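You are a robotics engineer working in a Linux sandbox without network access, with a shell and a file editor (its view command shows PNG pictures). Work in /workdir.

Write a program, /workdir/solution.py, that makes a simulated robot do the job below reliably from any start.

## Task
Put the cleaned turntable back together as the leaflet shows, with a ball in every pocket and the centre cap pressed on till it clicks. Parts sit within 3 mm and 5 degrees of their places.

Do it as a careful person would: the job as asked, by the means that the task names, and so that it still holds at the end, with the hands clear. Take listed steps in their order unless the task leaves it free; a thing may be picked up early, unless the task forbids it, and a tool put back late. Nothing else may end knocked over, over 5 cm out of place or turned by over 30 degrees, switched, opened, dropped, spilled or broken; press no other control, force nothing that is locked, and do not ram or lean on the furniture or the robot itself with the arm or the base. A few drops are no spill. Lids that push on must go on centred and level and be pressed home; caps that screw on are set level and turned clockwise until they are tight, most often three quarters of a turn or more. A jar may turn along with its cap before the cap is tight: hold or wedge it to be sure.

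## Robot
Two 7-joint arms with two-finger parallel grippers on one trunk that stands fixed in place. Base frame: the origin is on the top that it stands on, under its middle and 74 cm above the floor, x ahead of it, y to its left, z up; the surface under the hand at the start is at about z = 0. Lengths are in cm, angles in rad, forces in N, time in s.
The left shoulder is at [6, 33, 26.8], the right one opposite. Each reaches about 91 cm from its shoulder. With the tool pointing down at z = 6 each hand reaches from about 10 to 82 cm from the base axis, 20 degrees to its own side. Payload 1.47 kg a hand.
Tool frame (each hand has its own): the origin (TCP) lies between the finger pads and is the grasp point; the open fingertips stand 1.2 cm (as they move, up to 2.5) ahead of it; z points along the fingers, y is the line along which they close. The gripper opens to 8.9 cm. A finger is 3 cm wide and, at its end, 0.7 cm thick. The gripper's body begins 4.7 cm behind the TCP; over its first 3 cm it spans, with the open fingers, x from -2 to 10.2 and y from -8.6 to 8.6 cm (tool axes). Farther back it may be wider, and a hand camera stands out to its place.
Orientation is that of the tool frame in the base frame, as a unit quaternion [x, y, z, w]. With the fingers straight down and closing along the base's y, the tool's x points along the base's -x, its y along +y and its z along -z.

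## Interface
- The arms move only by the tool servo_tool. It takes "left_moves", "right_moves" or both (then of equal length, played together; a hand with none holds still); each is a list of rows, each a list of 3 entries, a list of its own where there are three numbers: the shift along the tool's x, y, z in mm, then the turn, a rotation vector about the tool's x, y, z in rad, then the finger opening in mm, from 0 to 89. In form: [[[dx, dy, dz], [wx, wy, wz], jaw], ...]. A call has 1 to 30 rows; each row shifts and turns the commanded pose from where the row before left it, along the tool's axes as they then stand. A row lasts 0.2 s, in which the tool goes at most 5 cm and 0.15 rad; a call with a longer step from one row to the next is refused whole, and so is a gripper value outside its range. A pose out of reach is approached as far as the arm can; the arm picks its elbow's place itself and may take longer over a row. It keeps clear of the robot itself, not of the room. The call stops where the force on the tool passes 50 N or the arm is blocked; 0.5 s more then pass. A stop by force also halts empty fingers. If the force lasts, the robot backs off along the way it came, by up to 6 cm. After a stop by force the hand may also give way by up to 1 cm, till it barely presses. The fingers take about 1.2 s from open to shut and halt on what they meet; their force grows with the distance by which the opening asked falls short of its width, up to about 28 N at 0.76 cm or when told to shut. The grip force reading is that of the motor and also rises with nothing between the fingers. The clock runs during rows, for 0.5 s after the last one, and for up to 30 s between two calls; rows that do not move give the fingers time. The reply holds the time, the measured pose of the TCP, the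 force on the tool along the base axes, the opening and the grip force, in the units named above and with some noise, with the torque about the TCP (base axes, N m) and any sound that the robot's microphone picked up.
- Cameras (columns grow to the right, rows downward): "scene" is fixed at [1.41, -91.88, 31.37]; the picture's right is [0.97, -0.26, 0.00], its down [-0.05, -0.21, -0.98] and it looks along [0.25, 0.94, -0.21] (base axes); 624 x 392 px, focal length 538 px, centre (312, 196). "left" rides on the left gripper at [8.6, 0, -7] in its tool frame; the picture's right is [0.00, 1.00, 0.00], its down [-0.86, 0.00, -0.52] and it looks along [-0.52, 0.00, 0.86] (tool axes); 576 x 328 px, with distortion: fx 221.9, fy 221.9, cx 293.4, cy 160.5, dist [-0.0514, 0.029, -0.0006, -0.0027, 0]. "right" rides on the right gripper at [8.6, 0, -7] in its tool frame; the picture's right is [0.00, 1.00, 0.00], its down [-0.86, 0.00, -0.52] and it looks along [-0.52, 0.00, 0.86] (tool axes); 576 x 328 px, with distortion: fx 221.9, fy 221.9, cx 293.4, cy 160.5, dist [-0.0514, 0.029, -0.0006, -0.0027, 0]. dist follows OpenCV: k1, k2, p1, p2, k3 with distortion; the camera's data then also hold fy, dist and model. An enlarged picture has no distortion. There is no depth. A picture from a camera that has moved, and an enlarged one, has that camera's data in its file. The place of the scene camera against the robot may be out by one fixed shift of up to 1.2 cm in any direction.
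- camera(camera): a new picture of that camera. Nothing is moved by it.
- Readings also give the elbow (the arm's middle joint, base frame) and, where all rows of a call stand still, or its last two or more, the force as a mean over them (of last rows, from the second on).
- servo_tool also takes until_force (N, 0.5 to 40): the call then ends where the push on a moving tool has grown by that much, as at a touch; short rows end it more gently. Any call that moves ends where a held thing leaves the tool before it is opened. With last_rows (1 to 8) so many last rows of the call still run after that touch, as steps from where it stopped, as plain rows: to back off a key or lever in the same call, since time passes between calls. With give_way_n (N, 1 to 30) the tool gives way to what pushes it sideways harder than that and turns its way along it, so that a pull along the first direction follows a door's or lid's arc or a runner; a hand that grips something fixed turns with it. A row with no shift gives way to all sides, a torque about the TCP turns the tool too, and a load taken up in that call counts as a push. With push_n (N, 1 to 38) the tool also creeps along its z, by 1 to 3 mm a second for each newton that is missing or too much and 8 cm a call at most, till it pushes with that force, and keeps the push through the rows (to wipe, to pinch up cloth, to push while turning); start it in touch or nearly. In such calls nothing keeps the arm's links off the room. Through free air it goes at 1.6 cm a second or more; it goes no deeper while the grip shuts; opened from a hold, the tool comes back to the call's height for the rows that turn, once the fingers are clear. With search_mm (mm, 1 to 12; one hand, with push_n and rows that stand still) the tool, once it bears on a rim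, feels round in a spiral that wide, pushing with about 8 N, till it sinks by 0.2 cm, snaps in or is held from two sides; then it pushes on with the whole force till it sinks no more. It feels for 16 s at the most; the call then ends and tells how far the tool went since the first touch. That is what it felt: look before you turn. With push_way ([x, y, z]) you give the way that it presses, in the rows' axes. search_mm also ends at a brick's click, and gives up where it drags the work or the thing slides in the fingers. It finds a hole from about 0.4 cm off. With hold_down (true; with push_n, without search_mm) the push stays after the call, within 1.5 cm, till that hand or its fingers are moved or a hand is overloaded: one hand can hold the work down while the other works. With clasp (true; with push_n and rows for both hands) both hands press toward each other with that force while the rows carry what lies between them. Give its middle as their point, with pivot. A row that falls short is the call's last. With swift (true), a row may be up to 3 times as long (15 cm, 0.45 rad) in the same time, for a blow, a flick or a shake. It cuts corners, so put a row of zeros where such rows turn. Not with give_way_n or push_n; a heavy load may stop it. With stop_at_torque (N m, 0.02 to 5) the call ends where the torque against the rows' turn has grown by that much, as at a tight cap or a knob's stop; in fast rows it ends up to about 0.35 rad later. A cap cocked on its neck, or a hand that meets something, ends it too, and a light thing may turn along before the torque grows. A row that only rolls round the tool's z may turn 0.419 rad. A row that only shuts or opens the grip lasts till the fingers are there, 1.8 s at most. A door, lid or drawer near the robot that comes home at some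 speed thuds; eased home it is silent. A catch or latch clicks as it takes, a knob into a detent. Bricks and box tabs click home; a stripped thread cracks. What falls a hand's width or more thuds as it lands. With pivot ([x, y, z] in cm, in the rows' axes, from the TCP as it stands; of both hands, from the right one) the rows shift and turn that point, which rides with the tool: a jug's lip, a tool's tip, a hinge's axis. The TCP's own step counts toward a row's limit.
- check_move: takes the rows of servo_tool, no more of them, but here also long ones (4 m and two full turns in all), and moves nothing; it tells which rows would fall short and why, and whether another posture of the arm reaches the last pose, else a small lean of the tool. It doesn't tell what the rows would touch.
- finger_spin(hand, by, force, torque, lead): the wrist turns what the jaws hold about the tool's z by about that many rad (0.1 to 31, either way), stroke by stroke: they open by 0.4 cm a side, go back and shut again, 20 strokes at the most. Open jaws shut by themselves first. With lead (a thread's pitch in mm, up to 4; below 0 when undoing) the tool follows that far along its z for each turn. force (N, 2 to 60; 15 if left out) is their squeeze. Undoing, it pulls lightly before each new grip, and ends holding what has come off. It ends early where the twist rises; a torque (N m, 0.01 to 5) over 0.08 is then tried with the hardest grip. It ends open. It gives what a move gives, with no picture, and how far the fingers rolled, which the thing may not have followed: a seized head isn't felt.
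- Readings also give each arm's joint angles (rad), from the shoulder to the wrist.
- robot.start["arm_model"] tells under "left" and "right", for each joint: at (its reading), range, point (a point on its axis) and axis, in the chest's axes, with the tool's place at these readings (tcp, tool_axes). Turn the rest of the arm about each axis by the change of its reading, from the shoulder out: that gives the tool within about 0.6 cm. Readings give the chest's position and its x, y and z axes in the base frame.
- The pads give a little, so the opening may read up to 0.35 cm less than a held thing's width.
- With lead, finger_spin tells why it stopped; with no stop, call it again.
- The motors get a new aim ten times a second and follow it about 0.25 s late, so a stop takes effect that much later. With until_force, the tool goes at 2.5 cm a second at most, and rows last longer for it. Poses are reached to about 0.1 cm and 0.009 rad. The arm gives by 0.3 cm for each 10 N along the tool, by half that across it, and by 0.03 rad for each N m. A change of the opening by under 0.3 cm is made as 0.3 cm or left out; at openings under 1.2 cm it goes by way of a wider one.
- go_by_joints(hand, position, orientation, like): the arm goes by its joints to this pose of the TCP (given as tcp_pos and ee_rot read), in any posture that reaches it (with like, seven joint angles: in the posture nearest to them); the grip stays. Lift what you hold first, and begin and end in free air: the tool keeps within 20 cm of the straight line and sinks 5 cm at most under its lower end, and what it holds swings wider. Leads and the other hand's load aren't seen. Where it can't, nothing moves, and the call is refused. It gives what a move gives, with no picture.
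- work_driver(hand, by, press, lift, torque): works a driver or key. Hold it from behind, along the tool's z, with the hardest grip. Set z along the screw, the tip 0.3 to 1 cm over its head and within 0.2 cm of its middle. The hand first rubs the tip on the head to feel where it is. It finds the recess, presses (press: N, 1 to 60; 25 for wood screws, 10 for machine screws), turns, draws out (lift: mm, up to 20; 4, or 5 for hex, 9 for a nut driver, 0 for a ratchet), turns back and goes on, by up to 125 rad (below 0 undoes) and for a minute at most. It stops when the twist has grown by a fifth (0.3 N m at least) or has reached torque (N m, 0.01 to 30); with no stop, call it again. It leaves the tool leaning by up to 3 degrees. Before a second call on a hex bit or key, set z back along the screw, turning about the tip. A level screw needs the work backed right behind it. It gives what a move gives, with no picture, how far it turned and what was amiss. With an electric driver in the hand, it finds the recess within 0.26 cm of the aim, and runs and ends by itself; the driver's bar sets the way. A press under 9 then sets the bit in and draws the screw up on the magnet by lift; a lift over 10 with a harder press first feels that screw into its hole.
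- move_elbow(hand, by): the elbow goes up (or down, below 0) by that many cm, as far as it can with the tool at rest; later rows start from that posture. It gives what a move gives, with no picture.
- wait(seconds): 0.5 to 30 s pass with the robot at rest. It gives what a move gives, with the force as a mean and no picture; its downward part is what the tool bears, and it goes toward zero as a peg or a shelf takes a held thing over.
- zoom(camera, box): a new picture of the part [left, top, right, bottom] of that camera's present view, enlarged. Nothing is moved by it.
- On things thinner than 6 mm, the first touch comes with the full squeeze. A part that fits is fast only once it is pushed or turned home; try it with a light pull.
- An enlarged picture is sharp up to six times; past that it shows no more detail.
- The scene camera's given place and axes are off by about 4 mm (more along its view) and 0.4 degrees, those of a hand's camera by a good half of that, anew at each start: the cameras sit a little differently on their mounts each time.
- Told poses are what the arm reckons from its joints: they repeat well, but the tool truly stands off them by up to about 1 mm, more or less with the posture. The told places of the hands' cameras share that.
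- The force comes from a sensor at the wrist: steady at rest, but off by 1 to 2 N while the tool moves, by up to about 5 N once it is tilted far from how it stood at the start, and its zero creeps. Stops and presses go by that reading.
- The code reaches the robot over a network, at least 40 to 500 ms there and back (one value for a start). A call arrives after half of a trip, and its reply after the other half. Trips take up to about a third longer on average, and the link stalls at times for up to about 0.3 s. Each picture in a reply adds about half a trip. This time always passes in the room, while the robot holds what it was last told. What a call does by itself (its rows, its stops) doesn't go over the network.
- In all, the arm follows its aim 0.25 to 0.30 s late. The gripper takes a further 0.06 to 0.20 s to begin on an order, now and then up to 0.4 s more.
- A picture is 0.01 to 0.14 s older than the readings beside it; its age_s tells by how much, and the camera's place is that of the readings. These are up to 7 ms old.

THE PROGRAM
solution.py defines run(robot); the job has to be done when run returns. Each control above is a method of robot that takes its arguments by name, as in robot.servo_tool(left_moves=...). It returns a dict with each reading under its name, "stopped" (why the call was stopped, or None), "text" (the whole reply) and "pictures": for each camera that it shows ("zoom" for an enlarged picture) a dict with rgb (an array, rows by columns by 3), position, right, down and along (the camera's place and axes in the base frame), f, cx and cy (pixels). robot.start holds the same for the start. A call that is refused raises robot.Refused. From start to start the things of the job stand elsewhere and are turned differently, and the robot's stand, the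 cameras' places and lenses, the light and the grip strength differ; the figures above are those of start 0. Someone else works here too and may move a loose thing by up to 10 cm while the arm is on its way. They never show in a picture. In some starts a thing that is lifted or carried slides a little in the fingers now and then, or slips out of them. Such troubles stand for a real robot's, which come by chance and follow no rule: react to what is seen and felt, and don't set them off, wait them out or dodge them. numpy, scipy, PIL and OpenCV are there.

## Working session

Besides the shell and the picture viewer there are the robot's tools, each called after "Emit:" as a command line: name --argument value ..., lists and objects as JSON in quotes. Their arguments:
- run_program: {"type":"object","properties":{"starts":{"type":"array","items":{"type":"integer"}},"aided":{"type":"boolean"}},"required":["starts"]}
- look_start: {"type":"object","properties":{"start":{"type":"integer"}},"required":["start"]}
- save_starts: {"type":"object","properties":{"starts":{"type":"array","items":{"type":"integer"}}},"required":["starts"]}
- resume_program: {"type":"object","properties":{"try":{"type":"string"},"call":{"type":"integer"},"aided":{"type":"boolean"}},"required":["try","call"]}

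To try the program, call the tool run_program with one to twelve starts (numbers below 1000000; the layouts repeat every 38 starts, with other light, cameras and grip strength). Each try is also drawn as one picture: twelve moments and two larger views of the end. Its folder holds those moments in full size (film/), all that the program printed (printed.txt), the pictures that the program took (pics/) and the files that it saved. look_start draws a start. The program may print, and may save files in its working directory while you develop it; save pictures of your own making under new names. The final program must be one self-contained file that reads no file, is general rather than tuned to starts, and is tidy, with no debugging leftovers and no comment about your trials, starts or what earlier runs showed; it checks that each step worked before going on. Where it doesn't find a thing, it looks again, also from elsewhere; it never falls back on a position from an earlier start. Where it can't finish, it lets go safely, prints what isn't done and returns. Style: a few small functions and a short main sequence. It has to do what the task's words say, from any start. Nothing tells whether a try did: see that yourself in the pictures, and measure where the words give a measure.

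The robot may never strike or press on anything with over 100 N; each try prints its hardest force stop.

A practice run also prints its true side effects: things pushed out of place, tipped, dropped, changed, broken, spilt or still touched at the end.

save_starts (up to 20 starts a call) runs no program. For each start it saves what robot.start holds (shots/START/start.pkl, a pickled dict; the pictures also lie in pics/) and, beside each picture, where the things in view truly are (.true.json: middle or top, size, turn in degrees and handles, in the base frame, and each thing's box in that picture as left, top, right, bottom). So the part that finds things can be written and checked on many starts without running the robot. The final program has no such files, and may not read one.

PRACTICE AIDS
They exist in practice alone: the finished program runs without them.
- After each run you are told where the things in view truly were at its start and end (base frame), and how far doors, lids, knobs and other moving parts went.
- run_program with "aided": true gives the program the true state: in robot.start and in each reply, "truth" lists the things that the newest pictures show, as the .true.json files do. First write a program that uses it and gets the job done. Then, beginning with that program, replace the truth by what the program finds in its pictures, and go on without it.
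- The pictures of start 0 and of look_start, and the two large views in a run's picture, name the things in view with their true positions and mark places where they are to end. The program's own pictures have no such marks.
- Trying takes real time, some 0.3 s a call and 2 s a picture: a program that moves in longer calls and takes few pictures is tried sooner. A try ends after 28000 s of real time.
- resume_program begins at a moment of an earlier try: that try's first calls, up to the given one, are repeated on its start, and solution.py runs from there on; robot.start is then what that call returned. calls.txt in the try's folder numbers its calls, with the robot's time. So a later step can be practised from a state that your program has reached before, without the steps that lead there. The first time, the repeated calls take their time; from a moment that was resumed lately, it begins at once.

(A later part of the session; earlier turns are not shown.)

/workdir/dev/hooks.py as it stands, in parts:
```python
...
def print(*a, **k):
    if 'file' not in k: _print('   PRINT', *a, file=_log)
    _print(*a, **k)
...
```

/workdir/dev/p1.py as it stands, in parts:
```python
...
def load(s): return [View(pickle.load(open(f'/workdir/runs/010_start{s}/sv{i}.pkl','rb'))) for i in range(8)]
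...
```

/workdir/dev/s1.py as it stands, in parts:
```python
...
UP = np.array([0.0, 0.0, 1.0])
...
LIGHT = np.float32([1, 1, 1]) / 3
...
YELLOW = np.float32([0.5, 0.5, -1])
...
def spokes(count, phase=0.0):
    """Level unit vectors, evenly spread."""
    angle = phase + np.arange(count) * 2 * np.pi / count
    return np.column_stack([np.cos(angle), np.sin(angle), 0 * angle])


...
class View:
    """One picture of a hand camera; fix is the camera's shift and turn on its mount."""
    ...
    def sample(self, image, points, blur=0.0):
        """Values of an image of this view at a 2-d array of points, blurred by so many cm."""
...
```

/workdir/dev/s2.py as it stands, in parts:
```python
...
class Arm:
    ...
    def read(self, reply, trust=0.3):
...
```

View /workdir/runs/019_start9/film.png

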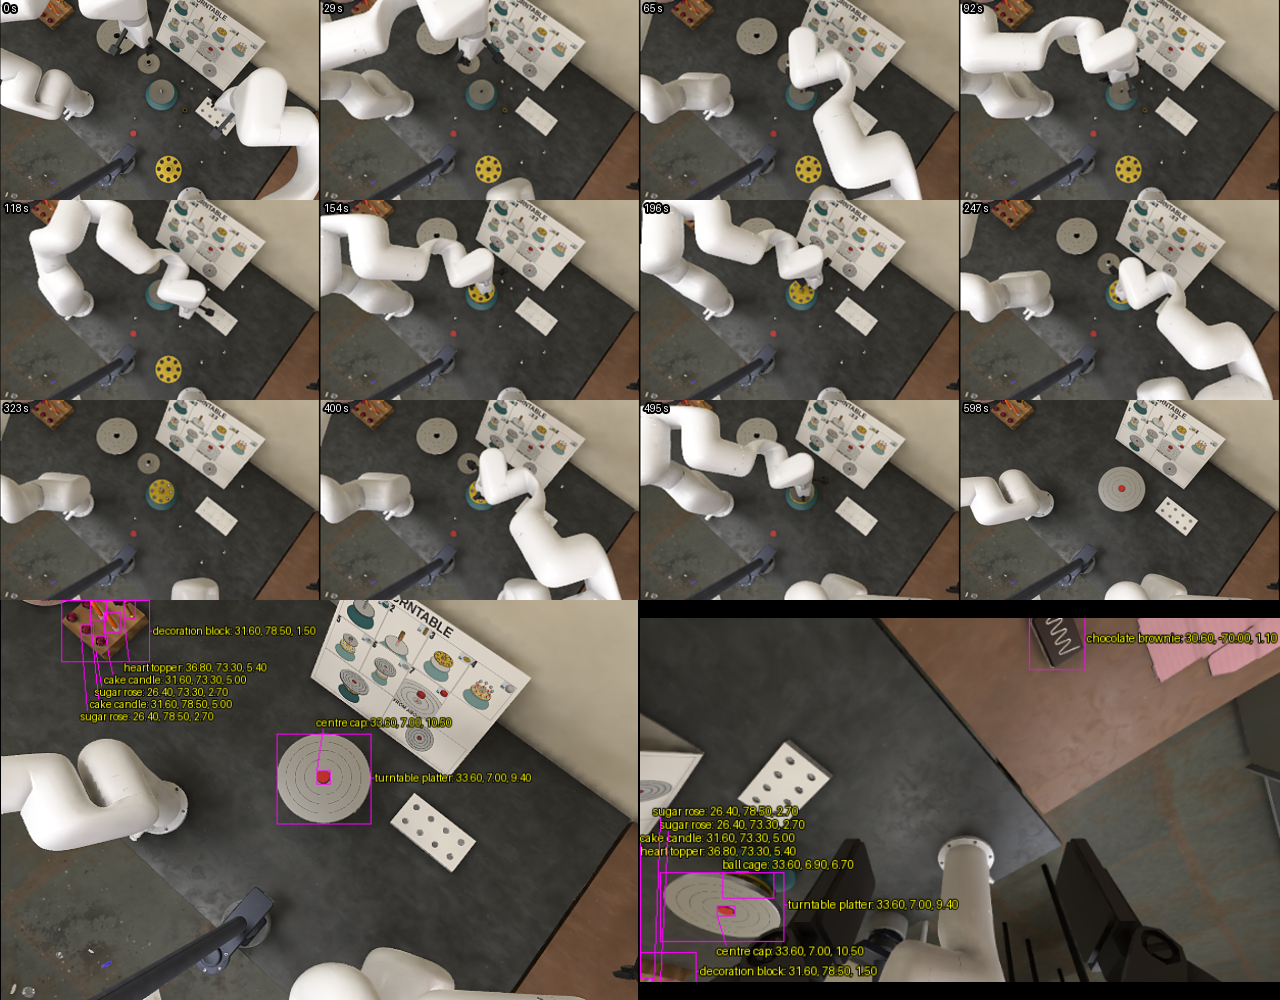

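```bash
cd /workdir && f() { sed 's/<persist//; s/<put_on//; s/{.stops so far.*//' | cut -c1-${1:-230}; }; echo == s0; grep -B12 -m1 Traceback runs/019_start0/log.txt | f; echo == s2; grep -B9 -A3 "PRINT Trying" runs/019_start2/log.txt | f 250; echo == s9; grep -B7 -A2 "PRINT Trying" runs/019_start9/log.txt | f
```

```text
== s0
266 t=500.5 r [33.59, -12.8, 10.38] F [0.0, -0.6, 8.5] w 3.77 g 0.8 push<press_home  
267 t=502.0 r [33.4, -12.91, 12.06] F [0.6, 0.4, 0.6] w 3.72 g 0.0 follow<shift<press_home  
268 t=506.7 r [30.56, -53.63, 33.8] F [0.2, 0.7, 0.4] w 3.72 g 0.1 follow<travel<make_way<approach<hover_over<pick  
269 check left hand would fall short: row 8, 9 (row 8: the arm would meet the other arm; short by 14.1 cm and 0.0 rad; another posture of the arm reaches the last pose)
271 t=514.5 l [19.06, -19.8, 9.1] F [-0.8, 0.2, 0.2] w 4.28 g 0.1 follow<approach<hover_over<pick  
272 zoom left pic 68 look<locate<look_closely<pick
   SEE centre cap [ 18.79 -19.83   0.  ] off [-0.21 -0.08] dr=-0.019 q=1.00 s=0.63 TRUE d=[ 0.21 -0.07] z=0.0 tilt=0 z0 0.0
273 t=516.5 l [18.87, -19.82, 4.45] F [-0.9, 0.3, 0.0] w 4.28 g 0.1 follow<pick  
274 t=518.2 l [18.91, -19.87, 3.02] F [-1.2, 0.2, -0.1] w 4.28 g 0.0 feel<pick  
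275 t=519.7 l [18.91, -19.88, 3.05] F [-1.1, 0.2, 0.1] w 2.72 g 27.8 set_jaw<pick  
276 t=521.3 l [18.91, -19.83, 5.52] F [-0.8, 0.0, -0.2] w 2.72 g 28.2 follow<shift<pick  
277 t=523.3 l [17.0, -21.13, 5.56] F [-0.7, 0.4, 0.0] w 2.72 g 27.3 follow<travel<carry<set_down  
Traceback (most recent call last):
== s2
   SEE foot [28.43 11.86  0.  ] off [-0.07 -0.14] dr=0.003 q=1.00 s=0.72 TRUE d=[0.17 0.14] z=0.0 tilt=0 z0 0.0
   FIX [-0.16 -0.09 -0.07] [ 0.11  0.2  -0.1 ]
44 t=112.8 l [39.92, 19.06, 10.48] F [-0.6, 0.1, -0.3] w 3.32 g 0.1 follow<approach<hover_over<pick  
45 zoom left pic 19 look<locate<look_closely<pick
   SEE bush [39.99 19.17  0.  ] off [-0.01  0.17] dr=0.011 q=0.77 s=0.75 TRUE d=[0.11 0.03] z=0.0 tilt=0 z0 0.0
46 t=114.0 l [40.02, 19.14, 7.13] F [-0.3, -0.2, -0.3] w 3.32 g 0.1 follow<pick  
47 t=116.2 l [40.0, 19.16, 4.46] F [-0.1, -0.1, -0.2] w 3.32 g 0.0 feel<pick  
48 t=117.7 l [40.01, 19.14, 4.47] F [0.1, 0.0, 0.0] w 1.87 g 28.0 set_jaw<pick  
49 t=119.1 l [39.99, 19.14, 7.0] F [-0.4, 0.1, -0.2] w 0.0 g 15.4 follow<shift<pick stopped in row 3 (left hand): the held thing left the tool 
   PRINT Trying again: the bush is not in the fingers.
50 t=120.4 l [39.99, 19.15, 6.98] F [-0.2, 0.1, -0.1] w 0.99 g 0.0 set_jaw<recover  
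51 t=125.4 l [28.95, 52.01, 34.95] F [-0.2, -0.1, -0.2] w 8.89 g 0.1 follow<travel<survey<recover  
52 camera left pic 20 look<survey<recover
--
83 t=205.6 l [28.62, 12.03, 11.99] F [-0.4, 0.2, -0.2] w 2.79 g 0.0 follow<shift<release  
85 t=209.7 l [19.49, -20.76, 8.96] F [-0.1, 0.3, -0.8] w 4.2 g 0.1 follow<approach<hover_over<pick  
86 zoom left pic 31 look<locate<look_closely<pick
   SEE cage [ 19.57 -20.66   0.  ] off [0.07 0.09] dr=0.033 q=1.00 s=0.69 TRUE d=[ 0.03 -0.04] z=0.0 tilt=0 z0 0.0
87 t=210.9 l [19.54, -20.68, 4.75] F [-0.2, 0.2, -0.7] w 4.2 g 0.1 follow<pick  
88 t=212.7 l [19.64, -20.62, 3.04] F [0.2, -0.2, -0.3] w 4.2 g 0.0 feel<pick  
89 t=214.2 l [19.63, -20.61, 3.06] F [0.0, -0.1, 0.1] w 2.68 g 27.7 set_jaw<pick  
90 t=215.5 l [19.64, -20.62, 5.53] F [0.1, -0.2, -0.8] w 2.68 g 27.7 follow<shift<pick  
91 t=217.1 l [19.67, -20.55, 15.46] F [0.0, 0.1, -0.1] w 0.0 g 22.6 follow<travel<carry stopped in row 5 (left hand): the held thing left the tool 
   PRINT Trying again: the cage is not in the fingers.
92 t=218.4 l [19.68, -20.54, 15.48] F [0.0, 0.2, -0.3] w 0.99 g 0.0 set_jaw<recover  
93 t=224.9 l [41.03, 49.93, 35.02] F [0.1, -0.2, -0.5] w 8.89 g 0.0 follow<travel<survey<recover  
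94 camera left pic 32 look<survey<recover
== s9
139 zoom right pic 39 look<empty_pockets<count_balls
   POCKETS o.....oo
141 t=259.3 r [60.47, -20.05, 8.97] F [0.6, 0.0, -0.1] w 3.04 g 0.1 follow<approach<hover_over<pick<put_ball  
142 zoom right pic 40 look<locate<look_closely<pick<put_ball
   SEE ball [ 61.06 -19.33   0.  ] off [0.56 0.67] dr=-0.003 q=0.94 s=0.58 TRUE d=[ 0.14 -0.07] z=0.0 tilt=0 z0 0.0
143 t=260.5 r [60.65, -19.67, 6.86] F [0.0, 0.0, -0.4] w 3.04 g 0.2 follow<pick<put_ball stopped in row 1 (right hand): the force on the tool passed its limit at 50 N (the readings are from after the stop) 
144 t=261.9 r [60.7, -19.55, 5.97] F [0.4, 0.1, 0.2] w 3.04 g 0.0 feel<pick<put_ball stopped in row 4 (right hand): TOUCH 
   PRINT Trying again: the fingers met something on their way round the ball.
145 t=262.9 r [60.69, -19.54, 5.96] F [0.1, 0.2, -0.2] w 4.04 g 0.1 set_jaw<recover  
146 t=267.8 r [30.38, -53.46, 33.88] F [0.4, 0.0, 0.1] w 4.04 g 0.1 follow<travel<make_way<survey<recover  
```

```bash
cd /workdir && f() { sed 's/<persist//; s/<put_platter//; s/{.stops so far.*//' | cut -c1-${1:-330}; }; for s in 2 5 9; do echo == s$s; grep -A1 "platter" runs/019_start$s/log.txt | grep -v "^--\|File\|~~\|SURVEY\|raise\|  put_\|Trouble\|carry(\|PRINT" | f | head -24; done
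```

```text
== s2
22 t=67.4 r [28.31, 12.02, 24.94] F [-0.7, -0.3, 0.2] w 8.89 g 0.1 follow<travel<calibrate<get_ready  
68 t=178.6 r [30.6, -53.65, 34.04] F [0.2, -0.5, -0.3] w 8.89 g 0.0 follow<travel<make_way<approach<hover_over<pick<put_on<persi  
110 t=277.7 r [30.51, -53.58, 33.98] F [0.2, -0.2, 0.0] w 8.89 g 0.1 follow<travel<make_way<approach<hover_over<pick<put_on<persi  
308 t=603.6 l [31.59, 51.3, 21.88] F [-0.1, -0.1, -0.2] w 8.89 g 0.0 follow<travel<pick_platter M [0.02, -0.02, -0.03] q [-0.866, -0.543, 0.218, 2.557, 0.122, 1.121, 1.319]  
309 zoom left pic 86 look<locate<look_closely<pick_platter
   SEE platter [32.56 49.44  0.  ] off [ 0.06 -0.06] dr=-0.051 q=1.00 s=0.76 TRUE d=[ 0.04 -0.04] z=0.0 tilt=0 z0 0.0
311 t=609.9 l [25.16, 56.9, 10.59] F [-0.1, 0.0, 0.2] w 8.89 g 0.0 follow<travel<pick_platter M [0.02, 0.03, -0.01] q [0.473, -0.731, -1.96, 2.419, 0.286, 1.183, -0.745]  
312 t=613.2 l [25.14, 57.02, 5.68] F [0.1, -0.3, 0.0] w 8.89 g 0.0 feel<pick_platter M [0.01, 0.02, -0.01] q [0.586, -0.841, -2.112, 2.391, 0.204, 1.091, -0.771]  
313 t=615.5 l [27.26, 54.87, 5.68] F [-0.1, -0.1, -0.2] w 8.89 g 0.1 feel<pick_platter M [-0.02, -0.01, 0.0] q [0.595, -0.841, -2.075, 2.466, 0.232, 1.011, -0.763]  
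314 t=618.8 l [27.04, 55.09, 5.79] F [0.2, -1.1, -1.2] w 1.65 g 0.2 follow<pick_platter M [0.02, 0.01, 0.06] q [0.62, -0.932, -2.145, 2.395, 0.241, 1.103, -0.794]  
315 t=620.2 l [27.04, 55.09, 5.78] F [-0.2, -1.0, -0.3] w 0.99 g 27.5 set_jaw<pick_platter M [-0.05, -0.08, 0.09] q [0.62, -0.934, -2.147, 2.393, 0.239, 1.105, -0.794]  
316 t=622.3 l [26.21, 55.86, 8.84] F [-0.1, -0.3, -5.2] w 0.99 g 28.1 follow<pick_platter M [0.26, 0.28, 0.0] q [0.6, -1.084, -2.19, 2.272, 0.278, 1.328, -0.798]  
317 t=629.1 r [31.23, 10.15, 34.11] F [-0.1, -0.8, 0.3] w 8.51 g 0.1 follow<travel M [0.12, 0.0, -0.01] q [0.037, 1.15, 2.044, 1.527, -1.126, 2.025, -1.504]  
318 t=631.0 r [29.24, 12.37, 29.05] F [0.2, -0.6, 0.3] w 8.89 g 0.0 follow<travel M [0.09, 0.04, 0.0] q [0.065, 1.234, 1.993, 1.632, -1.183, 1.948, -1.564]  
319 zoom right pic 87 look<locate<find_axis
   SEE top race [28.43 11.95  7.6 ] off [-0.09 -0.07] dr=0.081 q=0.57 s=0.41 TRUE d=[ 0.17 -0.05] z=7.6 tilt=0 z0 7.6
320 t=632.8 l [26.27, 55.87, 21.27] F [0.0, -0.7, -0.2] w 0.0 g 22.8 follow<travel<carry M [-0.03, -0.01, 0.06] q [0.363, -0.846, -1.857, 2.37, 0.478, 1.47, -0.675] stopped in row 5 (left hand): the held thing left the tool 
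Traceback (most recent call last):


== s5
22 t=66.3 r [33.3, 6.76, 25.0] F [-0.1, 0.6, -0.1] w 8.88 g 0.2 follow<travel<calibrate<get_ready  
257 t=444.6 l [29.46, 44.24, 21.67] F [0.2, 0.1, 0.1] w 8.83 g 0.1 follow<travel<pick_platter M [0.01, 0.05, -0.02] q [-1.011, -0.848, 0.468, 2.684, 0.363, 1.272, 1.066]  
258 zoom left pic 68 look<locate<look_closely<pick_platter
   SEE platter [30.   42.22  0.  ] off [ 0.   -0.03] dr=-0.092 q=0.92 s=0.75 TRUE d=[-0.    0.08] z=0.0 tilt=0 z0 0.0
260 t=450.5 l [35.21, 33.1, 10.43] F [-0.2, 1.3, 0.0] w 8.83 g 0.0 follow<travel<pick_platter M [-0.05, -0.07, 0.07] q [-0.408, 0.695, 0.948, 2.101, -0.808, 1.97, 1.588]  
261 t=453.8 l [35.22, 33.1, 5.58] F [-0.7, 1.3, 0.9] w 8.83 g 0.2 feel<pick_platter M [-0.07, -0.08, 0.04] q [-0.356, 0.817, 0.869, 2.077, -0.867, 1.916, 1.651]  
262 t=456.1 l [33.7, 35.73, 5.58] F [-0.2, 0.6, 0.2] w 8.83 g 0.1 feel<pick_platter M [-0.01, -0.07, 0.03] q [-0.428, 0.754, 0.871, 2.178, -0.887, 1.862, 1.637]  
263 t=459.3 l [33.93, 35.41, 5.67] F [-0.3, 1.0, -1.2] w 1.6 g 0.3 follow<pick_platter M [0.0, -0.07, 0.05] q [-0.33, 0.848, 0.81, 2.086, -0.881, 1.984, 1.674]  
264 t=460.7 l [33.92, 35.44, 5.67] F [-0.3, 1.5, 0.0] w 0.99 g 28.2 set_jaw<pick_platter M [0.18, -0.01, 0.03] q [-0.326, 0.852, 0.806, 2.082, -0.881, 1.99, 1.676]  
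265 t=462.8 l [34.47, 34.41, 8.81] F [-0.6, 1.0, -4.9] w 0.99 g 27.0 follow<pick_platter M [-0.33, -0.29, 0.0] q [-0.159, 0.941, 0.702, 1.929, -0.824, 2.225, 1.674]  
266 t=469.5 r [36.28, 4.83, 33.91] F [0.6, -0.1, 0.0] w 8.51 g 0.1 follow<travel M [0.01, 0.08, 0.0] q [-0.234, 1.038, 1.983, 1.611, -0.984, 1.899, -1.541]  
267 t=471.3 r [34.72, 7.12, 29.06] F [0.1, 0.0, 0.1] w 8.88 g 0.0 follow<travel M [0.0, 0.01, -0.01] q [-0.199, 1.108, 1.927, 1.71, -1.042, 1.82, -1.599]  
268 zoom right pic 69 look<locate<find_axis
   SEE top race [33.61  6.82  7.6 ] off [ 0.01 -0.11] dr=0.104 q=0.53 s=0.48 TRUE d=[-0.01  0.18] z=7.6 tilt=0 z0 7.6
269 t=475.4 l [37.12, 18.44, 17.93] F [-0.4, 1.2, -4.9] w 0.99 g 27.9 follow<travel<carry M [-0.41, -0.13, -0.04] q [-0.003, 1.365, 1.354, 1.676, -1.016, 2.887, 1.922]  
Traceback (most recent call last):


== s9
22 t=65.5 r [33.34, 6.71, 25.0] F [0.2, 0.0, 0.2] w 8.88 g 0.1 follow<travel<calibrate<get_ready  
164 t=322.8 r [30.36, -53.58, 33.9] F [0.3, 0.1, -0.2] w 8.88 g 0.0 follow<travel<make_way<approach<hover_over<pick<put_ball<per  
319 t=502.4 l [41.43, 45.01, 21.7] F [0.2, 0.3, 0.2] w 8.88 g 0.0 follow<travel<pick_platter M [-0.07, 0.02, -0.01] q [-0.691, -0.323, 0.339, 2.382, 0.117, 1.072, 1.346]  
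320 zoom left pic 77 look<locate<look_closely<pick_platter
   SEE platter [42.01 42.95  0.  ] off [ 0.01 -0.05] dr=-0.038 q=1.00 s=0.78 TRUE d=[-0.01 -0.05] z=0.0 tilt=0 z0 0.0
322 t=507.1 l [32.86, 48.25, 10.43] F [0.2, 0.5, 0.2] w 8.88 g 0.1 follow<travel<pick_platter M [-0.02, 0.04, -0.08] q [0.286, -0.728, -1.623, 2.861, 0.714, 0.679, -0.841]  
323 t=510.3 l [32.87, 48.24, 5.54] F [0.6, 0.3, 0.4] w 8.88 g 0.1 feel<pick_platter M [-0.02, 0.09, -0.09] q [0.527, -0.82, -1.911, 2.813, 0.684, 0.56, -0.962]  
324 t=512.5 l [35.42, 46.72, 5.52] F [0.4, 0.3, 0.1] w 8.88 g 0.1 feel<pick_platter M [-0.03, 0.03, -0.07] q [0.607, -0.902, -1.883, 2.827, 0.749, 0.433, -0.97]  
325 t=515.8 l [35.1, 46.94, 5.61] F [-0.2, 0.7, -0.5] w 1.64 g 0.4 follow<pick_platter M [0.0, 0.05, -0.11] q [0.604, -0.977, -2.004, 2.782, 0.695, 0.539, -1.031]  
326 t=517.0 l [35.12, 46.93, 5.6] F [0.9, 0.4, 0.0] w 1.0 g 28.5 set_jaw<pick_platter M [-0.03, 0.0, -0.12] q [0.606, -0.977, -2.004, 2.78, 0.695, 0.538, -1.033]  
327 t=519.0 l [34.2, 47.48, 8.74] F [0.9, 0.3, -4.2] w 1.0 g 28.1 follow<pick_platter M [0.21, 0.41, -0.14] q [0.539, -1.068, -2.112, 2.71, 0.625, 0.794, -1.059]  
328 t=525.7 r [36.14, 4.93, 33.93] F [0.4, 0.0, 0.0] w 8.55 g 0.1 follow<travel M [0.01, 0.02, 0.0] q [-0.113, 0.044, 1.037, 1.693, -0.037, 1.429, -2.208]  
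329 t=527.5 r [34.61, 7.1, 29.0] F [0.3, -0.2, 0.3] w 8.84 g 0.1 follow<travel M [0.03, 0.01, 0.0] q [-0.127, 0.11, 1.127, 1.803, -0.098, 1.297, -2.238]  
330 zoom right pic 78 look<locate<find_axis
   SEE top race [33.36  6.91  7.6 ] off [-0.19  0.02] dr=0.122 q=0.63 s=0.49 TRUE d=[ 0.24 -0.01] z=7.6 tilt=0 z0 7.6
331 t=532.6 l [33.37, 15.94, 14.95] F [-0.3, 0.5, -4.1] w 1.0 g 27.5 follow<travel<carry M [0.5, 0.02, 0.04] q [1.381, -1.059, -1.857, 2.787, 0.602, 0.805, -0.855]  
332 zoom right pic 79 look<measure_load
   SEE platter [33.34  6.34 12.45] off [-0.04 -0.62] dr=-0.067 q=0.78 s=0.40 TRUE d=[ 0.06 -0.04] z=12.3 tilt=1 z0 12.45
333 t=534.0 l [33.43, 16.52, 12.26] F [-0.1, 0.5, -4.0] w 1.0 g 28.1 follow<slide_down M [0.5, 0.01, 0.03] q [1.445, -1.082, -1.974, 2.747, 0.559, 0.801, -0.906]  
334 t=537.5 l [33.42, 16.57, 10.35] F [-0.1, 0.8, -2.5] w 1.0 g 28.4 feel<slide_down M [0.27, 0.0, 0.03] q [1.496, -1.117, -2.053, 2.716, 0.529, 0.791, -0.941]  
335 t=538.9 l [33.39, 16.54, 10.34] F [-0.1, 0.5, 0.8] w 3.0 g 0.0 set_jaw M [0.1, 0.0, 0.01] q [1.496, -1.119, -2.053, 2.717, 0.529, 0.791, -0.942]  
336 t=540.3 l [33.33, 22.57, 10.35] F [-0.1, 0.6, 0.6] w 3.0 g 0.1 follow<shift M [0.09, 0.0, 0.01] q [1.388, -1.028, -2.093, 2.639, 0.436, 1.002, -0.901]  
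337 t=547.1 r [33.47, -51.11, 33.97] F [0.4, 0.3, 0.3] w 8.84 g 0.0 follow<travel<make_way<approach<stand_over<press_home  
   SEE platter [33.5   6.83  7.9 ] off [ 0.14 -0.08] dr=-0.075 q=1.00 s=0.66 TRUE d=[-0.    0.07] z=7.9 tilt=0 z0 7.9
```

```bash
cd /workdir && ls runs/019_start9/film runs/019_start9/*map*; python3 - <<'EOF'
import cv2, numpy as np, pickle, json
d='runs/019_start9/'
ims=[cv2.imread(d+'map1.jpg'), cv2.imread(d+'v040_ball.jpg')]
import glob
print(sorted(glob.glob(d+'pics/1[34]*.png')))
st=pickle.load(open(d+'v040_ball.pkl','rb'))
print(st['state']['right_tcp_pos'], st['state']['right_ee_rot'], st['state']['right_joint angles'], st['state']['right_elbow'])
from scipy.spatial.transform import Rotation as R
print(R.from_quat(st['state']['right_ee_rot']).as_matrix().round(2))
ims[0]=cv2.resize(ims[0],None,fx=2.5,fy=2.5,interpolation=cv2.INTER_NEAREST)
h=max(i.shape[0] for i in ims)
cv2.imwrite('a.png',np.hstack([cv2.copyMakeBorder(i,0,h-i.shape[0],0,0,0) for i in ims]))
EOF
grep -m1 SURVEY runs/019_start9/log.txt; grep -A4 "t=3[23][0-9].*hover_over" runs/019_start9/log.txt | cut -c1-200 | head; grep "SEE ball" runs/019_start9/log.txt | cut -c1-100
```

```text
runs/019_start9/map1.jpg
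runs/019_start9/map2.jpg

runs/019_start9/film:
00_0s.png
01_29s.png
02_65s.png
03_92s.png
04_118s.png
05_154s.png
06_196s.png
07_247s.png
08_323s.png
09_400s.png
10_495s.png
11_598s.png
['runs/019_start9/pics/134_zoom.png', 'runs/019_start9/pics/135_zoom.png', 'runs/019_start9/pics/144_zoom.png', 'runs/019_start9/pics/145_zoom.png']
[60.47, -20.05, 8.97] [0.993, 0.115, -0.002, 0.0] [-0.456, 0.625, 0.805, 1.812, -0.545, 0.946, 0.356] [25.71, -38.4, 48.4]
[[ 0.97  0.23 -0.  ]
 [ 0.23 -0.97 -0.  ]
 [-0.   -0.   -1.  ]]
   SURVEY [33.5   6.75  0.  ] [('cage', (10.0, -17.0)), ('platter', (42.0, 42.75)), ('race', (41.75, 21.75)), ('cap', (11.75, 5.0)), ('bush', (34.0, -6.0)), ('ball', (44.75, 3.25)), ('ball', (45.0, -2.5)), ('ball', (49.5, -8.75)), ('ball', (60.5, -20.0)), ('ball', (31.5, -31.25)), ('ball', (27.75, -9.25)), ('ball', (61.75, -19.0)), ('ball', (17.25, 8.75))]
164 t=322.8 r [30.36, -53.58, 33.9] F [0.3, 0.1, -0.2] w 8.88 g 0.0 follow<travel<make_way<approach<hover_over<pick<put_ball<per  {'stops so far': '1, the hardest at 50 N'}
165 check left hand would fall short: row 7, 8, 9 (row 7: the arm would meet the other arm; short by 0.4 cm and 0.0 rad; no clear posture reaches the last pose from here; it does with the tool turned 
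166 check left hand would fall short: row 7, 8, 9 (row 7: the arm would meet the other arm; short by 0.6 cm and 0.017 rad; no clear posture reaches the last pose from here; it does with the tool turne
167 check left hand would fall short: row 8, 9 (row 8: the arm would meet the other arm; short by 24.4 cm and 0.0 rad; no clear posture reaches the last pose from here; it does with the tool turned by
168 check left hand would fall short: row 7, 8, 9 (row 7: the arm would meet the other arm; short by 0.5 cm and 0.017 rad; no clear posture reaches the last pose from here; it does with the tool turne
--
204 t=332.1 r [21.92, -26.17, 9.12] F [0.1, 0.1, 0.0] w 3.0 g 0.0 follow<approach<hover_over<pick<put_ball<persist  {'stops so far': '1, the hardest at 50 N'}
205 zoom right pic 49 look<locate<look_closely<pick<put_ball<persist
   SEE ball [ 21.71 -25.8    0.  ] off [-0.04  0.45] dr=0.014 q=0.54 s=0.58 TRUE d=[ 0.09 -0.  ] z=0.0 tilt=0 z0 0.0
206 t=333.1 r [21.89, -25.73, 5.14] F [0.1, 0.1, 0.0] w 3.0 g 0.0 follow<pick<put_ball<persist  {'stops so far': '1, the hardest at 50 N'}
   SEE ball [45.05  3.75  0.  ] off [0.3 0.5] dr=-0.022 q=0.75 s=0.47 TRUE d=[-0.05  0.05] z=0.0 til
   SEE ball [44.97 -1.89  0.  ] off [-0.03  0.61] dr=0.003 q=0.68 s=0.60 TRUE d=[ 0.03 -0.01] z=0.0 
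   SEE ball [49.71 -8.34  0.  ] off [0.21 0.41] dr=0.001 q=0.52 s=0.63 TRUE d=[ 0.09 -0.06] z=0.0 ti
   SEE ball [ 61.06 -19.33   0.  ] off [0.56 0.67] dr=-0.003 q=0.94 s=0.58 TRUE d=[ 0.14 -0.07] z=0.
   SEE ball [ 21.71 -25.8    0.  ] off [-0.04  0.45] dr=0.014 q=0.54 s=0.58 TRUE d=[ 0.09 -0.  ] z=0
   SEE ball [27.51 -8.91  0.  ] off [ 0.01 -0.16] dr=-0.008 q=0.77 s=0.65 TRUE d=[0.09 0.01] z=0.0 t
   SEE ball [ 31.23 -30.99   0.  ] off [-0.02  0.51] dr=-0.010 q=0.78 s=0.44 TRUE d=[ 0.07 -0.01] z=
   SEE ball [ 61.07 -19.3    0.  ] off [ 0.57 -0.3 ] dr=0.012 q=0.67 s=0.66 TRUE d=[ 0.13 -0.1 ] z=0
   SEE ball [17.13  8.98  0.  ] off [-0.12  0.23] dr=-0.014 q=0.80 s=0.52 TRUE d=[0.07 0.02] z=0.0 t
```

View /workdir/a.png

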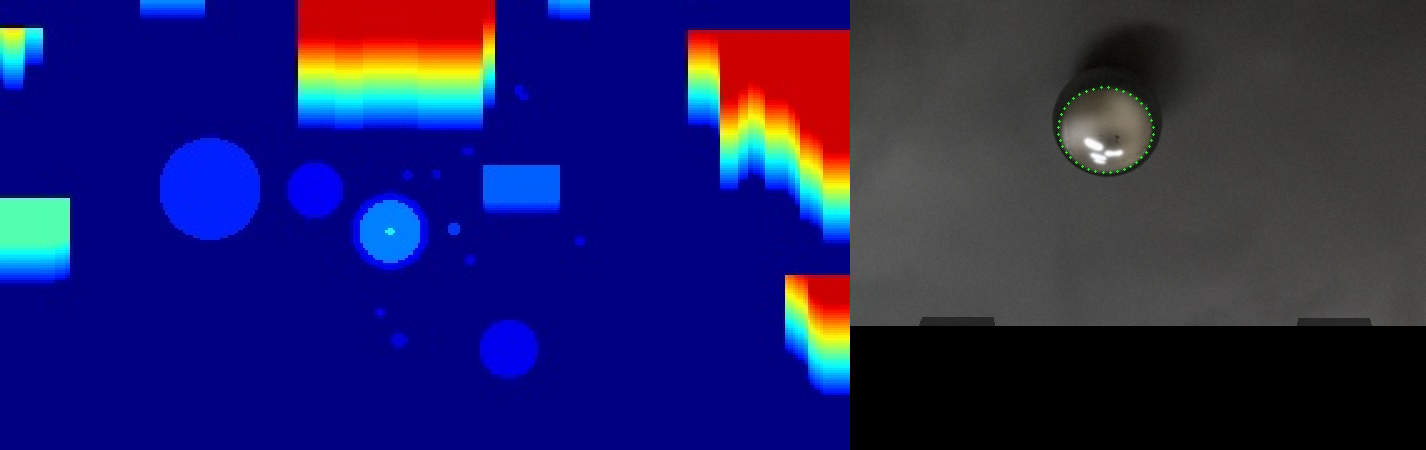

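```bash
cd /workdir && python3 - <<'EOF'
import cv2, numpy as np, glob
ims=[]
for s,idx in ((0,(3,8,15)),(2,(2,9,14)),(5,(4,7,12)),(9,(1,10,15))):
    fs=sorted(glob.glob(f'runs/019_start{s}/v*_pockets.jpg'))
    for i in idx:
        im=cv2.imread(fs[i]); h,w=im.shape[:2]
        im=im[:, max(0,w//2-200):w//2+200]
        ims.append(cv2.resize(im,(400,326)))
cv2.imwrite('a.png',np.vstack([np.hstack(ims[i:i+4]) for i in (0,4,8)]))
EOF
```

```text
(no output)
```

View /workdir/a.png

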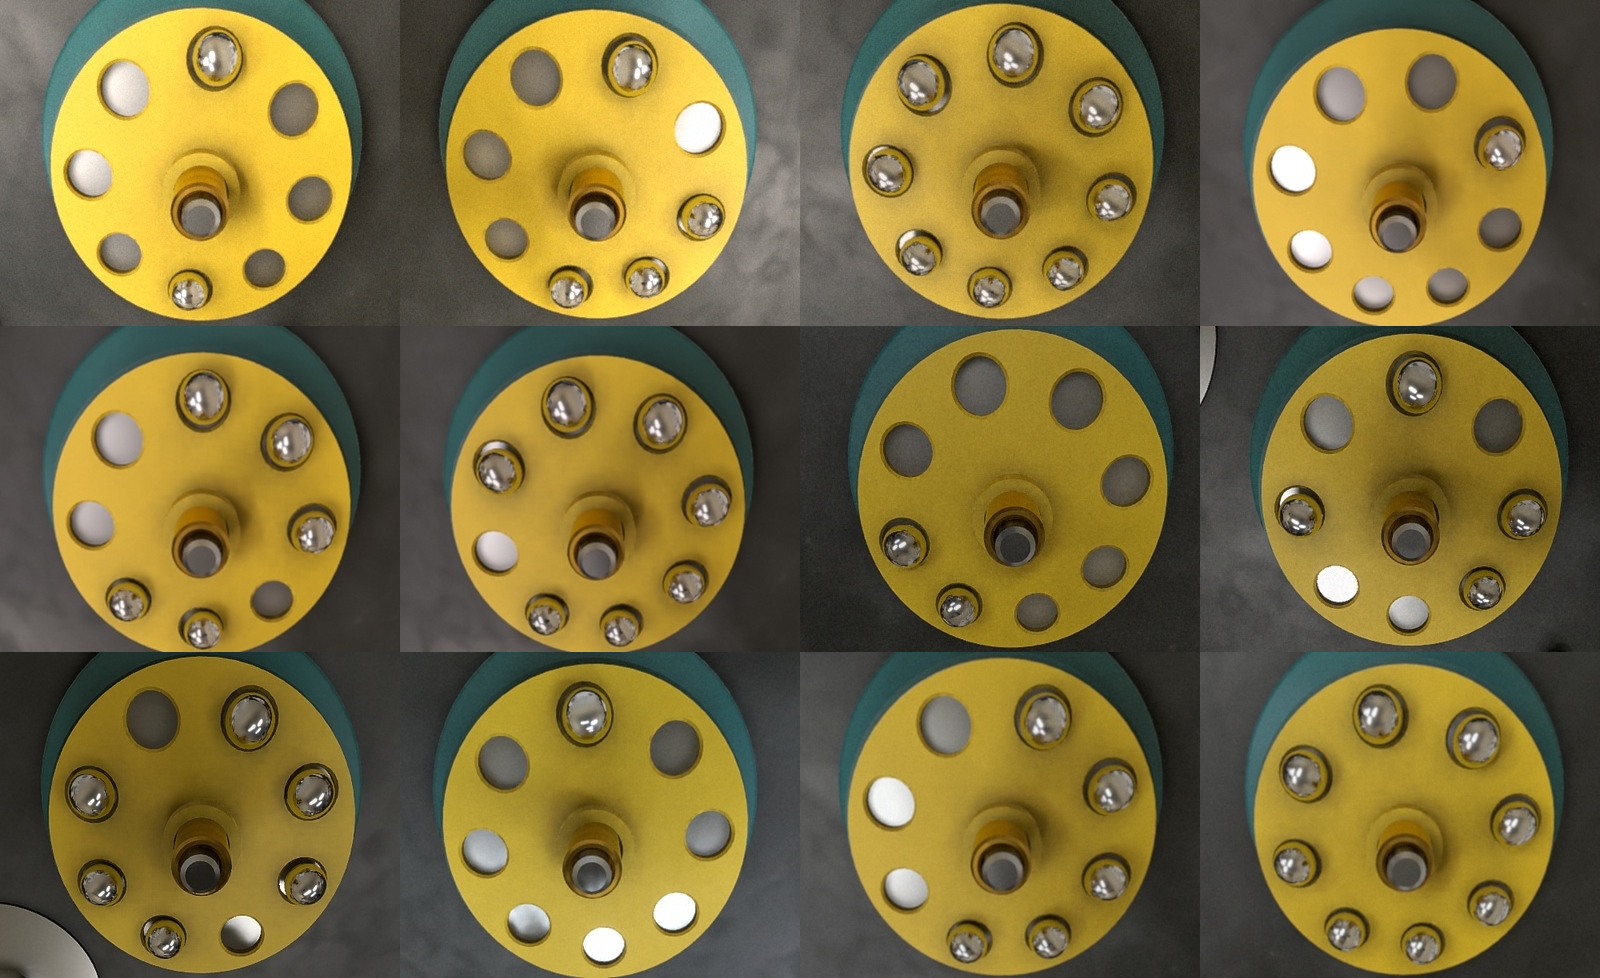

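```bash
cd /workdir/dev && cat > ld.py <<'EOF'
import pickle, glob, sys, warnings
warnings.simplefilter('ignore')
exec(open('/workdir/dev/s1.py').read())
np.set_printoptions(precision=2, suppress=True, linewidth=200)
def loadv(f):
    p = pickle.load(open(f, 'rb')); p['rgb'] = cv2.imdecode(p['jpg'], 1)
    v = View(p, np.zeros(6)); v.origin, v.axes = p['origin'], p['axes']
    m = np.unpackbits(p['blank'])[:v.image[..., 0].size].reshape(v.image.shape[:2]) > 0
    v.image[m] = np.nan
    return v, p
EOF
cat > t6.py <<'EOF'
exec(open('ld.py').read())
F = {True: [], False: []}
for f in sorted(glob.glob('../runs/019_*/v*_pockets.pkl')):
    v, p = loadv(f)
    for spot, ball in p['spots']:
        pts = spot + UP * 0.3 + spokes(24) * np.array([0.1, 0.25, 0.4, 0.55])[:, None, None]
        L_ = v.sample(v.image @ LIGHT, pts, 0.03); Y = v.sample(v.image @ YELLOW, pts, 0.03)
        A = np.column_stack([np.ones(96), (pts - spot).reshape(-1, 3)[:, :2]])
        res = L_.ravel() - A @ np.linalg.lstsq(A, np.nan_to_num(L_.ravel()), rcond=None)[0]
        F[ball].append([res.std(), Y.std(), np.ptp(Y), res.std() + Y.std()])
for k in F: a = np.array(F[k]); print(k, len(a), 'nan', np.isnan(a).any(1).sum()); print(np.nanpercentile(a, [0, 2, 50, 98, 100], axis=0).T.round(3).tolist())
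EOF
python3 t6.py
```

```text
True 256 nan 0
[[0.17, 0.178, 0.233, 0.342, 0.381], [0.073, 0.079, 0.385, 0.518, 0.539], [0.403, 0.504, 1.616, 1.886, 2.045], [0.262, 0.299, 0.61, 0.821, 0.86]]
False 256 nan 0
[[0.001, 0.001, 0.046, 0.123, 0.167], [0.001, 0.001, 0.012, 0.046, 0.082], [0.003, 0.005, 0.059, 0.228, 0.314], [0.001, 0.002, 0.058, 0.155, 0.229]]
```

```bash
cd /workdir && sed -n 360,364p runs/019_start9/calls.txt; cat > solution.py <<'EOF'
import numpy as np
def run(robot):
    log = open('log.txt', 'w', buffering=1)
    for f in (14, 20, 26, 32, 38):
        r = robot.servo_tool(left_moves=[[[0, 0, 0], [0, 0, 0], 0]] * 12, push_n=f, give_way_n=2)
        print(f, r['left_tcp_pos'], r['left_wrist_force'], r['stopped'], {a: b for a, b in r.items() if not a.startswith(('left', 'right', 'chest', 'stopped')) and a not in ('text', 'time_s', 'pictures', 'truth')}, [(t['centre'], t['foot_top_z']) for t in robot.camera(camera='scene')['truth'] if 'cap' in t['name']], file=log)
        print(r['text'][-300:] if 'click' in r['text'] else '', file=log)
    robot.servo_tool(left_moves=[[[0, 0, -20], [0, 0, 0], 0]] * 4)
EOF
```

```text
360 584.9 s servo_tool
361 586.9 s servo_tool
362 592.1 s servo_tool
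363 593.4 s servo_tool
364 598.0 s servo_tool
```

Emit:
resume_program --try "019_start9" --call 362 --aided true

```text
start 9: the program ran to its end; ended at 609 s after 11 calls; force stops 1, the hardest at 50 N; side effects: none; picture: runs/020_start9/film.png
truly, at the start (base frame, cm): brass bush middle [34.2, -6.1, 1.9], turned -129.0 degrees; ball cage middle [10.1, -16.9, 0.7], turned 84.0 degrees; steel ball middle [27.6, -8.9, 0.8], turned 100.0 degrees; steel ball middle [45.0, -1.9, 0.8], turned 149.0 degrees; steel ball middle [17.2, 9.0, 0.8], turned 75.0 degrees; steel ball middle [31.3, -31.0, 0.8], turned -178.0 degrees; steel ball middle [45.0, 3.8, 0.8], turned -34.0 degrees; steel ball middle [61.2, -19.4, 0.8], turned 77.0 degrees; steel ball middle [21.8, -25.8, 0.8], turned 10.0 degrees; steel ball middle [49.8, -8.4, 0.8], turned -101.0 degrees; top race middle [41.9, 22.1, 0.9], turned -93.0 degrees; turntable platter middle [42.0, 42.9, 1.5], turned 100.0 degrees; centre cap middle [11.7, 4.9, 0.6], turned -25.0 degrees; turntable foot middle [33.6, 7.0, 5.3], turned -90.0 degrees; ball holder middle [42.1, -18.5, 0.7], turned -90.0 degrees; leaflet middle [63.5, 7.0, 13.3], turned -90.0 degrees
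truly, at the end (base frame, cm): brass bush middle [33.6, 7.0, 7.9], turned -118.0 degrees; ball cage middle [33.6, 6.9, 6.7], turned 126.0 degrees; steel ball middle [30.2, 4.5, 6.8], turned 103.0 degrees; steel ball middle [36.1, 3.6, 6.8], turned 139.0 degrees; steel ball middle [34.3, 11.1, 6.8], turned -100.0 degrees; steel ball middle [37.7, 6.3, 6.8], turned -19.0 degrees; steel ball middle [29.4, 7.6, 6.8], turned 160.0 degrees; steel ball middle [36.9, 9.4, 6.8], turned 24.0 degrees; steel ball middle [33.0, 2.8, 6.8], turned -78.0 degrees; top race middle [33.6, 7.0, 8.5], turned -118.0 degrees; turntable platter middle [33.6, 7.0, 9.4], turned 42.0 degrees; centre cap middle [33.6, 7.0, 10.4], turned 8.0 degrees; turntable foot middle [33.6, 7.0, 5.3], turned -90.0 degrees; leaflet middle [64.0, 7.6, 13.3], turned -89.0 degrees; ball holder middle [42.1, -18.5, 0.7], turned -90.0 degrees; chocolate brownie middle [30.6, -70.0, 1.1], turned -96.0 degrees
```

```bash
cd /workdir && cat runs/020_start9/log.txt
```

```text
14 [33.46, 6.86, 13.38] [-1.7, 0.8, 13.3] None {'heard': 'snap', 'stops so far': '1, the hardest at 50 N'} []

20 [33.44, 6.84, 13.37] [-0.4, 1.9, 19.8] None {'stops so far': '1, the hardest at 50 N'} []

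26 [33.46, 6.85, 13.36] [-0.6, 1.8, 26.5] None {'stops so far': '1, the hardest at 50 N'} []

32 [33.46, 6.86, 13.35] [-1.0, 1.8, 33.3] None {'stops so far': '1, the hardest at 50 N'} []

38 [33.45, 6.85, 13.35] [-0.3, 1.1, 37.6] None {'stops so far': '1, the hardest at 50 N'} []
```

```bash
cd /workdir/dev && cat > t6.py <<'EOF'
exec(open('ld.py').read())
D = [loadv(f) for f in sorted(glob.glob('../runs/0*/v*_pockets.pkl'))]
for z, r, b1, b2 in [(0.2, 0.45, .03, .08), (0.2, 0.5, .02, .06), (0.3, 0.5, .025, .05), (0.25, 0.55, .02, .05), (0.2, 0.4, .03, .06)]:
    F = {True: [], False: []}
    for v, p in D:
        for spot, ball in p['spots']:
            pts = spot + UP * z + spokes(40) * np.linspace(0.1, r, 6)[:, None, None]
            d = v.sample(v.image, pts, b1) - v.sample(v.image, pts, b2)
            F[ball].append([abs(d @ LIGHT).mean(), abs(d @ YELLOW).mean(), abs(d).mean(), np.median(abs(d))])
    a, b = np.array(F[True]), np.array(F[False])
    print(z, r, b1, b2, 'ball min', a.min(0).round(4).tolist(), 'empty max', b.max(0).round(4).tolist(), 'ratio', a.min(0) / b.max(0))
EOF
python3 t6.py
```

```text
0.2 0.45 0.03 0.08 ball min [0.03920000046491623, 0.008500000461935997, 0.039799999445676804, 0.015399999916553497] empty max [0.01979999989271164, 0.007600000128149986, 0.01979999989271164, 0.015799999237060547] ratio [1.98 1.13 2.01 0.98]
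0.2 0.5 0.02 0.06 ball min [0.031599998474121094, 0.006800000090152025, 0.03200000151991844, 0.012000000104308128] empty max [0.013700000010430813, 0.008799999952316284, 0.014600000344216824, 0.012500000186264515] ratio [2.31 0.77 2.2  0.96]
0.3 0.5 0.025 0.05 ball min [0.019700000062584877, 0.004100000020116568, 0.019999999552965164, 0.007600000128149986] empty max [0.009100000374019146, 0.00559999980032444, 0.009700000286102295, 0.008200000040233135] ratio [2.16 0.73 2.07 0.93]
0.25 0.55 0.02 0.05 ball min [0.02449999935925007, 0.007699999958276749, 0.025499999523162842, 0.010400000028312206] empty max [0.011599999852478504, 0.007799999788403511, 0.012600000016391277, 0.010900000110268593] ratio [2.11 0.98 2.03 0.95]
0.2 0.4 0.03 0.06 ball min [0.01899999938905239, 0.004100000020116568, 0.019099999219179153, 0.008100000210106373] empty max [0.010200000368058681, 0.005499999970197678, 0.010300000198185444, 0.008299999870359898] ratio [1.87 0.75 1.86 0.97]
```

```bash
cd /workdir/dev && cat > t6.py <<'EOF'
exec(open('ld.py').read())
D = [loadv(f) for f in sorted(glob.glob('../runs/0*/v*_pockets.pkl'))]
for z, r, b1, b2 in [(0.2, 0.5, .02, .06), (0.2, 0.5, .03, .06), (0.2, 0.5, .04, .07), (0.25, 0.52, .035, .06), (0.2, 0.55, .03, .05)]:
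    F = {True: [], False: []}
    for v, p in D:
        for spot, ball in p['spots']:
            pts = spot + UP * z + spokes(40) * np.linspace(0.1, r, 6)[:, None, None]
            d = (v.sample(v.image, pts, b1) - v.sample(v.image, pts, b2)).astype(float)
            F[ball].append([abs(d @ LIGHT).mean(), (d @ LIGHT).std(), d.std(), np.percentile(abs(d), 90), d[..., 2].std()])
    a, b = np.array(F[True]), np.array(F[False])
    print(z, r, b1, b2, 'ball min', a.min(0).round(4).tolist(), 'empty max', b.max(0).round(4).tolist(), 'ratio', a.min(0) / b.max(0))
EOF
python3 t6.py
```

```text
0.2 0.5 0.02 0.06 ball min [0.0316, 0.0483, 0.0491, 0.0844, 0.0551] empty max [0.0137, 0.0173, 0.0186, 0.0293, 0.0215] ratio [2.31 2.79 2.65 2.88 2.57]
0.2 0.5 0.03 0.06 ball min [0.0244, 0.0372, 0.0379, 0.0658, 0.0427] empty max [0.0104, 0.0133, 0.0135, 0.0218, 0.0143] ratio [2.34 2.79 2.81 3.02 2.99]
0.2 0.5 0.04 0.07 ball min [0.0253, 0.0377, 0.0398, 0.0674, 0.0453] empty max [0.0121, 0.0149, 0.0151, 0.0254, 0.016] ratio [2.09 2.52 2.64 2.65 2.83]
0.25 0.52 0.035 0.06 ball min [0.0224, 0.0317, 0.0337, 0.0568, 0.0388] empty max [0.0091, 0.0118, 0.0119, 0.024, 0.0128] ratio [2.48 2.69 2.83 2.36 3.03]
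0.2 0.55 0.03 0.05 ball min [0.0163, 0.0237, 0.0259, 0.0455, 0.0311] empty max [0.0068, 0.0084, 0.009, 0.0169, 0.0104] ratio [2.41 2.81 2.89 2.7  3.  ]
```

```bash
cd /workdir && cat > solution.py <<'EOF'
import numpy as np, cv2
from scipy.spatial.transform import Rotation
def run(robot):
    log = open('log.txt', 'w', buffering=1)
    for i, yaw in enumerate((-1.57-.26, -.26)):
        R = Rotation.from_euler('z', yaw).as_matrix() @ np.diag([1., -1, -1])
        r = robot.go_by_joints(hand='right', position=[42, -42, 16], orientation=Rotation.from_matrix(R).as_quat().tolist())
        r = robot.servo_tool(right_moves=[[[0, 0, 0], [0, 0, 0], 30]])
        p = robot.camera(camera='scene')['pictures']['scene']
        def px(p, P):
            d = P - p['position']; return np.stack([d @ p['right'], d @ p['down']], -1) / (d @ p['along'])[..., None] * p['f'] + [p['cx'], p['cy']]
        c = px(p, np.array(r['right_tcp_pos']) + [0, 0, 6.])
        p = robot.zoom(camera='scene', box=[int(max(0, c[0] - 130)), int(max(0, c[1] - 110)), int(min(624, c[0] + 130)), int(c[1] + 90)])['pictures']['zoom']
        im = p['rgb'][..., ::-1].copy(); R = Rotation.from_quat(r['right_ee_rot']).as_matrix()
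        for a in range(-10, 13, 2):
            for h in range(-2, 20, 2):
                loc = np.array([8.6, a, -h]) if i == 0 else np.array([a, 0, -h])
                cv2.circle(im, tuple(int(v) for v in px(p, r['right_tcp_pos'] + R @ loc)), 2, (0, 0, 255) if a == 0 or h == 0 else (0, 255, 0), -1)
        cv2.imwrite(f'hand{i}.png', im)
EOF
```

```text
(no output)
```

Emit:
run_program --starts '[9]'

```text
start 9: the program ran to its end; ended at 10 s after 8 calls; force stops 0; side effects: none; picture: runs/021_start9/film.png
truly, at the start (base frame, cm): brass bush middle [34.2, -6.1, 1.9], turned -129.0 degrees; ball cage middle [10.1, -16.9, 0.7], turned 84.0 degrees; steel ball middle [27.6, -8.9, 0.8], turned 100.0 degrees; steel ball middle [45.0, -1.9, 0.8], turned 149.0 degrees; steel ball middle [17.2, 9.0, 0.8], turned 75.0 degrees; steel ball middle [31.3, -31.0, 0.8], turned -178.0 degrees; steel ball middle [45.0, 3.8, 0.8], turned -34.0 degrees; steel ball middle [61.2, -19.4, 0.8], turned 77.0 degrees; steel ball middle [21.8, -25.8, 0.8], turned 10.0 degrees; steel ball middle [49.8, -8.4, 0.8], turned -101.0 degrees; top race middle [41.9, 22.1, 0.9], turned -93.0 degrees; turntable platter middle [42.0, 42.9, 1.5], turned 100.0 degrees; centre cap middle [11.7, 4.9, 0.6], turned -25.0 degrees; turntable foot middle [33.6, 7.0, 5.3], turned -90.0 degrees; ball holder middle [42.1, -18.5, 0.7], turned -90.0 degrees; leaflet middle [63.5, 7.0, 13.3], turned -90.0 degrees
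truly, at the end (base frame, cm): brass bush middle [34.2, -6.1, 1.9], turned -129.0 degrees; ball cage middle [10.1, -16.9, 0.7], turned 84.0 degrees; steel ball middle [27.6, -8.9, 0.8], turned 100.0 degrees; steel ball middle [45.0, -1.9, 0.8], turned 149.0 degrees; steel ball middle [17.2, 9.0, 0.8], turned 75.0 degrees; steel ball middle [31.3, -31.0, 0.8], turned -178.0 degrees; steel ball middle [45.0, 3.8, 0.8], turned -34.0 degrees; steel ball middle [61.2, -19.4, 0.8], turned 77.0 degrees; steel ball middle [21.8, -25.8, 0.8], turned 10.0 degrees; steel ball middle [49.8, -8.4, 0.8], turned -101.0 degrees; top race middle [41.9, 22.1, 0.9], turned -93.0 degrees; turntable platter middle [42.0, 42.9, 1.5], turned 100.0 degrees; centre cap middle [11.7, 4.9, 0.6], turned -25.0 degrees; ball holder middle [42.1, -18.5, 0.7], turned -90.0 degrees; chocolate brownie middle [30.6, -70.0, 1.1], turned -96.0 degrees; turntable foot middle [33.6, 7.0, 5.3], turned -90.0 degrees
```

```bash
cd /workdir && python3 -c "
import cv2, numpy as np
ims=[cv2.imread(f'runs/021_start9/hand{i}.png') for i in range(2)]
h=max(i.shape[0] for i in ims)
cv2.imwrite('a.png',cv2.resize(np.hstack([cv2.copyMakeBorder(i,0,h-i.shape[0],0,0,0) for i in ims]),None,fx=1.3,fy=1.3))"
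```

```text
(no output)
```

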